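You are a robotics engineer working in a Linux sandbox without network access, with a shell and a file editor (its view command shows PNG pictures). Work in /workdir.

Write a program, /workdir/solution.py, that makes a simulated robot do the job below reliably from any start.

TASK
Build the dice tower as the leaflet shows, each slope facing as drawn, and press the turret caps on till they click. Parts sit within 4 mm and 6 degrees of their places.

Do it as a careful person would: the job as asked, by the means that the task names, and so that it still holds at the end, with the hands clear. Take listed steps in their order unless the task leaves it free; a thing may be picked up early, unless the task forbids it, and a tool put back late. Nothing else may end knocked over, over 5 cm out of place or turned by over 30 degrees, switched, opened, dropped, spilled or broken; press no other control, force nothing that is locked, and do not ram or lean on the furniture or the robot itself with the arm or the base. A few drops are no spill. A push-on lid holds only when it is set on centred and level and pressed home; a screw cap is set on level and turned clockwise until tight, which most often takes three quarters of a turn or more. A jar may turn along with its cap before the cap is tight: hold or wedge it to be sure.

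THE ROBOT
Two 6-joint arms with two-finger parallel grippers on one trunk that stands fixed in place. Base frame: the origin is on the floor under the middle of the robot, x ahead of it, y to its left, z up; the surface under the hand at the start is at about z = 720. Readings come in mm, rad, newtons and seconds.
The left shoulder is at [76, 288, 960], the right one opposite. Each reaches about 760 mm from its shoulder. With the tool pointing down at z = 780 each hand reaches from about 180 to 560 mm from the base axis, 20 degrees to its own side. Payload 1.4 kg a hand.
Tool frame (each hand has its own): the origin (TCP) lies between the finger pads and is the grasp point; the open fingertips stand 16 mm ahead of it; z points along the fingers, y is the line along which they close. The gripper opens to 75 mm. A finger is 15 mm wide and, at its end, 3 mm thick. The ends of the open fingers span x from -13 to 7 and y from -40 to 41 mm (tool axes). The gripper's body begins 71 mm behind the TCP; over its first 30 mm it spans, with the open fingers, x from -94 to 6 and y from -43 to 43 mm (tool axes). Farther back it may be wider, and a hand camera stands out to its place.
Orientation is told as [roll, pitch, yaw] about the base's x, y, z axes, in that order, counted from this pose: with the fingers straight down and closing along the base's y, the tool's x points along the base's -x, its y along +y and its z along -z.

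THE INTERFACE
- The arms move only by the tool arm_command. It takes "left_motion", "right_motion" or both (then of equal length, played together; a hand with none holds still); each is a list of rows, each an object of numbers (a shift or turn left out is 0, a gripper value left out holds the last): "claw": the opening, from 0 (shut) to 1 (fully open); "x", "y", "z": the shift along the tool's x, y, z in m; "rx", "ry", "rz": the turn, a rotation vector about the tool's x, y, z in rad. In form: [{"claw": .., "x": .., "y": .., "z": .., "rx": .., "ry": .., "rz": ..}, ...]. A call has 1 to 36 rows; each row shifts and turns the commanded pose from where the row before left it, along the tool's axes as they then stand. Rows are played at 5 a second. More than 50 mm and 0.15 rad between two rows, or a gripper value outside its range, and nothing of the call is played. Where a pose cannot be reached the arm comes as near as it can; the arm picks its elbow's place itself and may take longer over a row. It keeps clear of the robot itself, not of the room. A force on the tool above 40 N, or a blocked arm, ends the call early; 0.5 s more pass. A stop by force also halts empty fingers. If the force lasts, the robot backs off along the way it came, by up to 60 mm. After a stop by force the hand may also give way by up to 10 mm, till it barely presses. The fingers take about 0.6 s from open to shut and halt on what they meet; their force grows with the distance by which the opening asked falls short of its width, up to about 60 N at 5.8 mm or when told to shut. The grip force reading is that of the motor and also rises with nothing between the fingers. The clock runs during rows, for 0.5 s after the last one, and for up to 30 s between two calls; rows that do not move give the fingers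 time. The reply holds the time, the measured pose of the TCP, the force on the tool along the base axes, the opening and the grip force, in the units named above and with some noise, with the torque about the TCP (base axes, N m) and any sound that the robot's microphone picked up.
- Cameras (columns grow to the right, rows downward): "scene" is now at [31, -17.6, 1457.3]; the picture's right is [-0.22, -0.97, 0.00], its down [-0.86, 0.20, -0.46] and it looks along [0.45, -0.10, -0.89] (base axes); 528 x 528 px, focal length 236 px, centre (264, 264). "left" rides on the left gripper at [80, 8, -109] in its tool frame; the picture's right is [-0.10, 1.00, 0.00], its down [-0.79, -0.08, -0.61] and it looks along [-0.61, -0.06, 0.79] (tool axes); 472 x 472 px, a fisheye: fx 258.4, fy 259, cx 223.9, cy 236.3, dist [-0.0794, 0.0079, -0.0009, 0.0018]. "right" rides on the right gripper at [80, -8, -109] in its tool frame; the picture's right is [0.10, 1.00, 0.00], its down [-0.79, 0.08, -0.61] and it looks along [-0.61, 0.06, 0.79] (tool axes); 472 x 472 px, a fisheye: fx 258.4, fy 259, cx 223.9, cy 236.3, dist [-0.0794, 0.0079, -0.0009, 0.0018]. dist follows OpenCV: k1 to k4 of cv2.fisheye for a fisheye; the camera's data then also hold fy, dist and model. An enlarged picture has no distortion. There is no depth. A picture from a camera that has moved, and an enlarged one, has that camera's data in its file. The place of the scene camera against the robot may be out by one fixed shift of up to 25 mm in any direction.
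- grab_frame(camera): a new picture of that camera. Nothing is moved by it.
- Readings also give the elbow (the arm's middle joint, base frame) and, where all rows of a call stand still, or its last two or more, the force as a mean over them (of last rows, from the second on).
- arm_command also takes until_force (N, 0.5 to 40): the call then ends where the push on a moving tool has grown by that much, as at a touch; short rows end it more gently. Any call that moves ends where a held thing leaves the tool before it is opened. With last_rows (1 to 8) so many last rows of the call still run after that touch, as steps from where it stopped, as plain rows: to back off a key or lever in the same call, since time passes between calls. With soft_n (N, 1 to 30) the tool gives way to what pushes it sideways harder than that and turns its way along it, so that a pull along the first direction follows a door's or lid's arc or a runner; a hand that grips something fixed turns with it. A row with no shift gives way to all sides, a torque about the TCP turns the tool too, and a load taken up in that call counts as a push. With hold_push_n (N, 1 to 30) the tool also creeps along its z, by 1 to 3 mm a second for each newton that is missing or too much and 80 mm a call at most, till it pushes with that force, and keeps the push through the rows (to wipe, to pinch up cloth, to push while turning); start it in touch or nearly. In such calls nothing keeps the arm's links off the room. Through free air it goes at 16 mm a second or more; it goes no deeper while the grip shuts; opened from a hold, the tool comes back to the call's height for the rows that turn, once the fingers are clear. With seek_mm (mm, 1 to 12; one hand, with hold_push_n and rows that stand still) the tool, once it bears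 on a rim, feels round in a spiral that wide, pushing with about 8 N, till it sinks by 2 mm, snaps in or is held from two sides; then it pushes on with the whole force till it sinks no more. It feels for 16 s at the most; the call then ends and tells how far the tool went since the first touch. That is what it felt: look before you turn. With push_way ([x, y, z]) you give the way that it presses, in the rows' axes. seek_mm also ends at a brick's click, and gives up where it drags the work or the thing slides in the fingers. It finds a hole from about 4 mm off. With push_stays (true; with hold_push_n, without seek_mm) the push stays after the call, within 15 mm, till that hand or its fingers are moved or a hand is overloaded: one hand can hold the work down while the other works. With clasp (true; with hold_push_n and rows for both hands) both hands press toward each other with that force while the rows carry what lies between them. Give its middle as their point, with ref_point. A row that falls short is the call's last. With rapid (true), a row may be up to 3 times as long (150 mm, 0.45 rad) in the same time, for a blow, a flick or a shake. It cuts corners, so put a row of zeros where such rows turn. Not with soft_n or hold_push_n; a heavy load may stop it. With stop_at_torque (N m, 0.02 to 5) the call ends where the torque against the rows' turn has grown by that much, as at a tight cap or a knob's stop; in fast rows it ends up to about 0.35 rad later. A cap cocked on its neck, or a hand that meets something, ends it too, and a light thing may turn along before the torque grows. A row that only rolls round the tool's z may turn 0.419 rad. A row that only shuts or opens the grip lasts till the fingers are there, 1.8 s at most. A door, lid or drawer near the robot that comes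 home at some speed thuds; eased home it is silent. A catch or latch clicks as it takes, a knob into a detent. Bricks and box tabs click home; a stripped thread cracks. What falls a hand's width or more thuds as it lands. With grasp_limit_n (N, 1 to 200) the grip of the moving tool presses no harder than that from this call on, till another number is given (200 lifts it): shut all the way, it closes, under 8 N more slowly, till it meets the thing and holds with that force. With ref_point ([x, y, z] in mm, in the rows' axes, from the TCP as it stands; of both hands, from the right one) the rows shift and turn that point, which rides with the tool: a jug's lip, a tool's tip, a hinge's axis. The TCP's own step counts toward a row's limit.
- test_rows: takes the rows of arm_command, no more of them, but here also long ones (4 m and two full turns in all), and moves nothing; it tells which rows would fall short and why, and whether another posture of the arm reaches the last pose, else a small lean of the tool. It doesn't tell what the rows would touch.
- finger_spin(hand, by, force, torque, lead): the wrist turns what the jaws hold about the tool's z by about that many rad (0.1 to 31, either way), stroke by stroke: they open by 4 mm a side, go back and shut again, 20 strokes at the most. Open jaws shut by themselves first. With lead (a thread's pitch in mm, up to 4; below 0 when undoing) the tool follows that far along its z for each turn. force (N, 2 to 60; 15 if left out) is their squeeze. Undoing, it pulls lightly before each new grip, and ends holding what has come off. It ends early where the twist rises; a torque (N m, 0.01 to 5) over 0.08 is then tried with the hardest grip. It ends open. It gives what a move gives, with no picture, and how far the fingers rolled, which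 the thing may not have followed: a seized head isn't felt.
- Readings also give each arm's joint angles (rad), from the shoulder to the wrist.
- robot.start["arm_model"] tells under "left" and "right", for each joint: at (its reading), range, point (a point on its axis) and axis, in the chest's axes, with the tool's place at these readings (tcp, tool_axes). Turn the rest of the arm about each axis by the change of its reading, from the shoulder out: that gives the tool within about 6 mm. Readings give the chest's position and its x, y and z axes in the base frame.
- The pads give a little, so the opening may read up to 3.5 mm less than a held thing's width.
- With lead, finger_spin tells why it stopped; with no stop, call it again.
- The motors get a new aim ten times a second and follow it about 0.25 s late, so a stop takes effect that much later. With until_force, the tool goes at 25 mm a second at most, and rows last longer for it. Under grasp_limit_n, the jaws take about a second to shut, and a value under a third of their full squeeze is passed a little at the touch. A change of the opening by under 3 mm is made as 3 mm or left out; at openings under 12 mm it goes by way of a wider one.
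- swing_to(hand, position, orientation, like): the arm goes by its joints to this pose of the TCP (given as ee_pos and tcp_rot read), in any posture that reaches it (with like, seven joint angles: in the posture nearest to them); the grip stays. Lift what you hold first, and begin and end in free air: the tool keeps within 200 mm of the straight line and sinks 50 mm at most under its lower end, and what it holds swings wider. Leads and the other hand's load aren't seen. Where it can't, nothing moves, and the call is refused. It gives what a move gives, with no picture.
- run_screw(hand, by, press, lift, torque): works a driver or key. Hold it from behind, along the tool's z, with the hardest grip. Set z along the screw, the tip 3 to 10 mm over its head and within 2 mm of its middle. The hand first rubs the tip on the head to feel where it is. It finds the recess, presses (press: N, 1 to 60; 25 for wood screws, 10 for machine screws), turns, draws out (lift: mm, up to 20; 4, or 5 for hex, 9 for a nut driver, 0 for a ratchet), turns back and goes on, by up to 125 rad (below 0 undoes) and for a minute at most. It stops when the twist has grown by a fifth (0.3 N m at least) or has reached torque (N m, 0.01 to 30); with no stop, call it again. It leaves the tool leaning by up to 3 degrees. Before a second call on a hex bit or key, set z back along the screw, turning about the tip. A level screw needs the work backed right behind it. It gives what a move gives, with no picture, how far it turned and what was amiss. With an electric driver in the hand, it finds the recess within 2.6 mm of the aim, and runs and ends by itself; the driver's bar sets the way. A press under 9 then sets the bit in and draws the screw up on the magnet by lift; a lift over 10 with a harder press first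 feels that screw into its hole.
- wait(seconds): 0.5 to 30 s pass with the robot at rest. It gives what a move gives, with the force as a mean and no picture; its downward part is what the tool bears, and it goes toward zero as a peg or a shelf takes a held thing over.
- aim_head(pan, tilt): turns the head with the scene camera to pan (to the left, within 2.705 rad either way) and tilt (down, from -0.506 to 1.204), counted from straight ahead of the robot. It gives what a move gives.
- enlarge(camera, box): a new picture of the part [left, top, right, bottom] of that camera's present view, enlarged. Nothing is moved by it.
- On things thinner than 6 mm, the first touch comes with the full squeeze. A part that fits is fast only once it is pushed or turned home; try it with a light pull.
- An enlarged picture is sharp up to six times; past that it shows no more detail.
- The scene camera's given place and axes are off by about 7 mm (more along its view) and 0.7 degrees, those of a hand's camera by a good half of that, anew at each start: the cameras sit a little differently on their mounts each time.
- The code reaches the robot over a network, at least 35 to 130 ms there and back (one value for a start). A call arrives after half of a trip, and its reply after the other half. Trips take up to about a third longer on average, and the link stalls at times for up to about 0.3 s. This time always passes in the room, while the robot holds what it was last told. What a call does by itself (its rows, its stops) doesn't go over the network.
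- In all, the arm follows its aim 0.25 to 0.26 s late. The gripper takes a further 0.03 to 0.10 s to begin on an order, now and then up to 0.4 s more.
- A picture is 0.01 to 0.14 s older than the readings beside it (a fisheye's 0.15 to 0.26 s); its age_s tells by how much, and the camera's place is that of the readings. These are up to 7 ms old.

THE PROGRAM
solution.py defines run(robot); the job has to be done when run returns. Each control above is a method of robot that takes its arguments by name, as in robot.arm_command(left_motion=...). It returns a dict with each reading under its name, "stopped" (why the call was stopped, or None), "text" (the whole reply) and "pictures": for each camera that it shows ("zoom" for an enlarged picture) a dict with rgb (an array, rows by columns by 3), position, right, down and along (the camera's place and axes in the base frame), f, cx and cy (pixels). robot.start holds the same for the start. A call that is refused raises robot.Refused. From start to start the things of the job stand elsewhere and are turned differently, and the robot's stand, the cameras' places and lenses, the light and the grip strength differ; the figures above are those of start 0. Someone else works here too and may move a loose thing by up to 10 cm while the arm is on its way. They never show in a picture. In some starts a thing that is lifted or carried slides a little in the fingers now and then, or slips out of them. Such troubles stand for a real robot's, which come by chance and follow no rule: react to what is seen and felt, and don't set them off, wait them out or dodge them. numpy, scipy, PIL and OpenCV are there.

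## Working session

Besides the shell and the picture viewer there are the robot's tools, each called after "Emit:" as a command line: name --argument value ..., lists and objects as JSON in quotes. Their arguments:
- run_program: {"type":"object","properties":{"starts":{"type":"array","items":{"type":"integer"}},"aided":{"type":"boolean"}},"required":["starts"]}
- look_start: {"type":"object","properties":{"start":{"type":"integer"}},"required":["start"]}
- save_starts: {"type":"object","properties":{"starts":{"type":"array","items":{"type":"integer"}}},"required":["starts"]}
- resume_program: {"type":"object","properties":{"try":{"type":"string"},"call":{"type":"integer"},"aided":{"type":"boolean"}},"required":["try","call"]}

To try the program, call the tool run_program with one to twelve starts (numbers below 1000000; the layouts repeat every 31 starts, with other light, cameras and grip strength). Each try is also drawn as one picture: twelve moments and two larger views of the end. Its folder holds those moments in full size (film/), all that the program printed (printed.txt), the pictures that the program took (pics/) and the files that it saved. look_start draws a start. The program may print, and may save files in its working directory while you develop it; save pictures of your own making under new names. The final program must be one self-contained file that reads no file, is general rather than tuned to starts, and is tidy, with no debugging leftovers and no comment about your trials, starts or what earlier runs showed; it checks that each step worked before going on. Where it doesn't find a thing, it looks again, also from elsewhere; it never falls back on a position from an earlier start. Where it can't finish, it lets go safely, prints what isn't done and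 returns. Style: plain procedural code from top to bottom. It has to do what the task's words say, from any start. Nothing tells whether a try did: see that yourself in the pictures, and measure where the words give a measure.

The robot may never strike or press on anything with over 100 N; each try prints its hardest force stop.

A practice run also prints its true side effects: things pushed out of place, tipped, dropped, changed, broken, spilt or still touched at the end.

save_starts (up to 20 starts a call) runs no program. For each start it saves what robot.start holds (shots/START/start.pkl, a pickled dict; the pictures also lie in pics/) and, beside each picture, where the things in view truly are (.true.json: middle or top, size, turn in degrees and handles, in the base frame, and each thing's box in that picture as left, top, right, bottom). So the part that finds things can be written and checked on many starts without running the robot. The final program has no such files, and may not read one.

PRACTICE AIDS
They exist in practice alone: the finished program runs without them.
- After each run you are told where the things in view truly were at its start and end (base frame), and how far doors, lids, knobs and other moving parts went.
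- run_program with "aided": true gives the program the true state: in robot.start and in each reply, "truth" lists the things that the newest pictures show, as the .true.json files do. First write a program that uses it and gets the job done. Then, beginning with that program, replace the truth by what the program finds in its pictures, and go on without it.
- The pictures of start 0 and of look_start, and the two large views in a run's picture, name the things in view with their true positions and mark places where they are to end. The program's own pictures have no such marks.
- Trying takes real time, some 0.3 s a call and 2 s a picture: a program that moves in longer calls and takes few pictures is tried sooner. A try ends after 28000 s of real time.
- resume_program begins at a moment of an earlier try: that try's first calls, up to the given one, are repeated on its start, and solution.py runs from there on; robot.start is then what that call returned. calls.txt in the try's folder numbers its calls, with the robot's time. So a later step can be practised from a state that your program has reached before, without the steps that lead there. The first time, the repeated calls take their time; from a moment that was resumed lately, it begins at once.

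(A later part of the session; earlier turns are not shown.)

View /workdir/v/a.png

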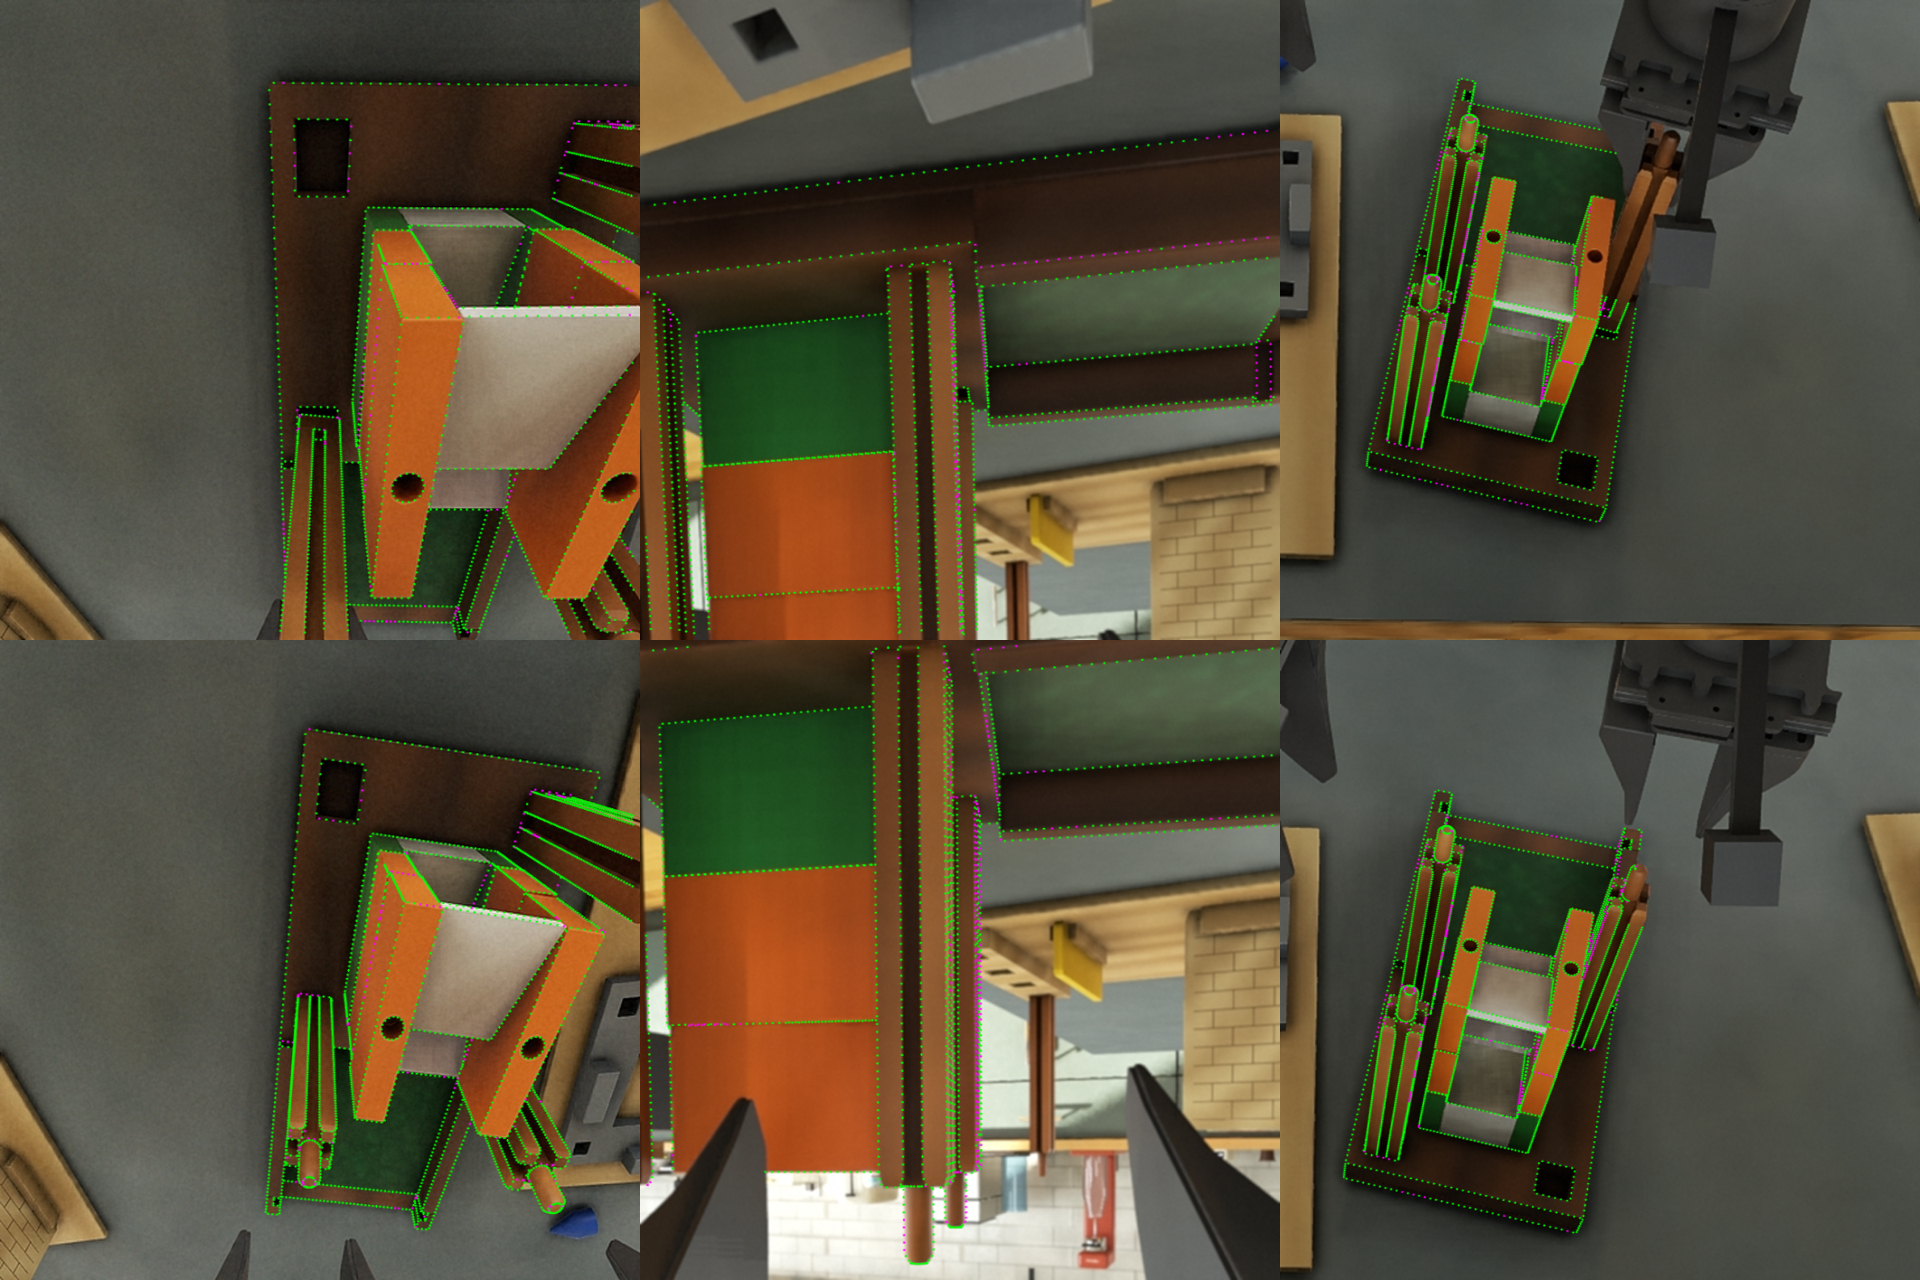

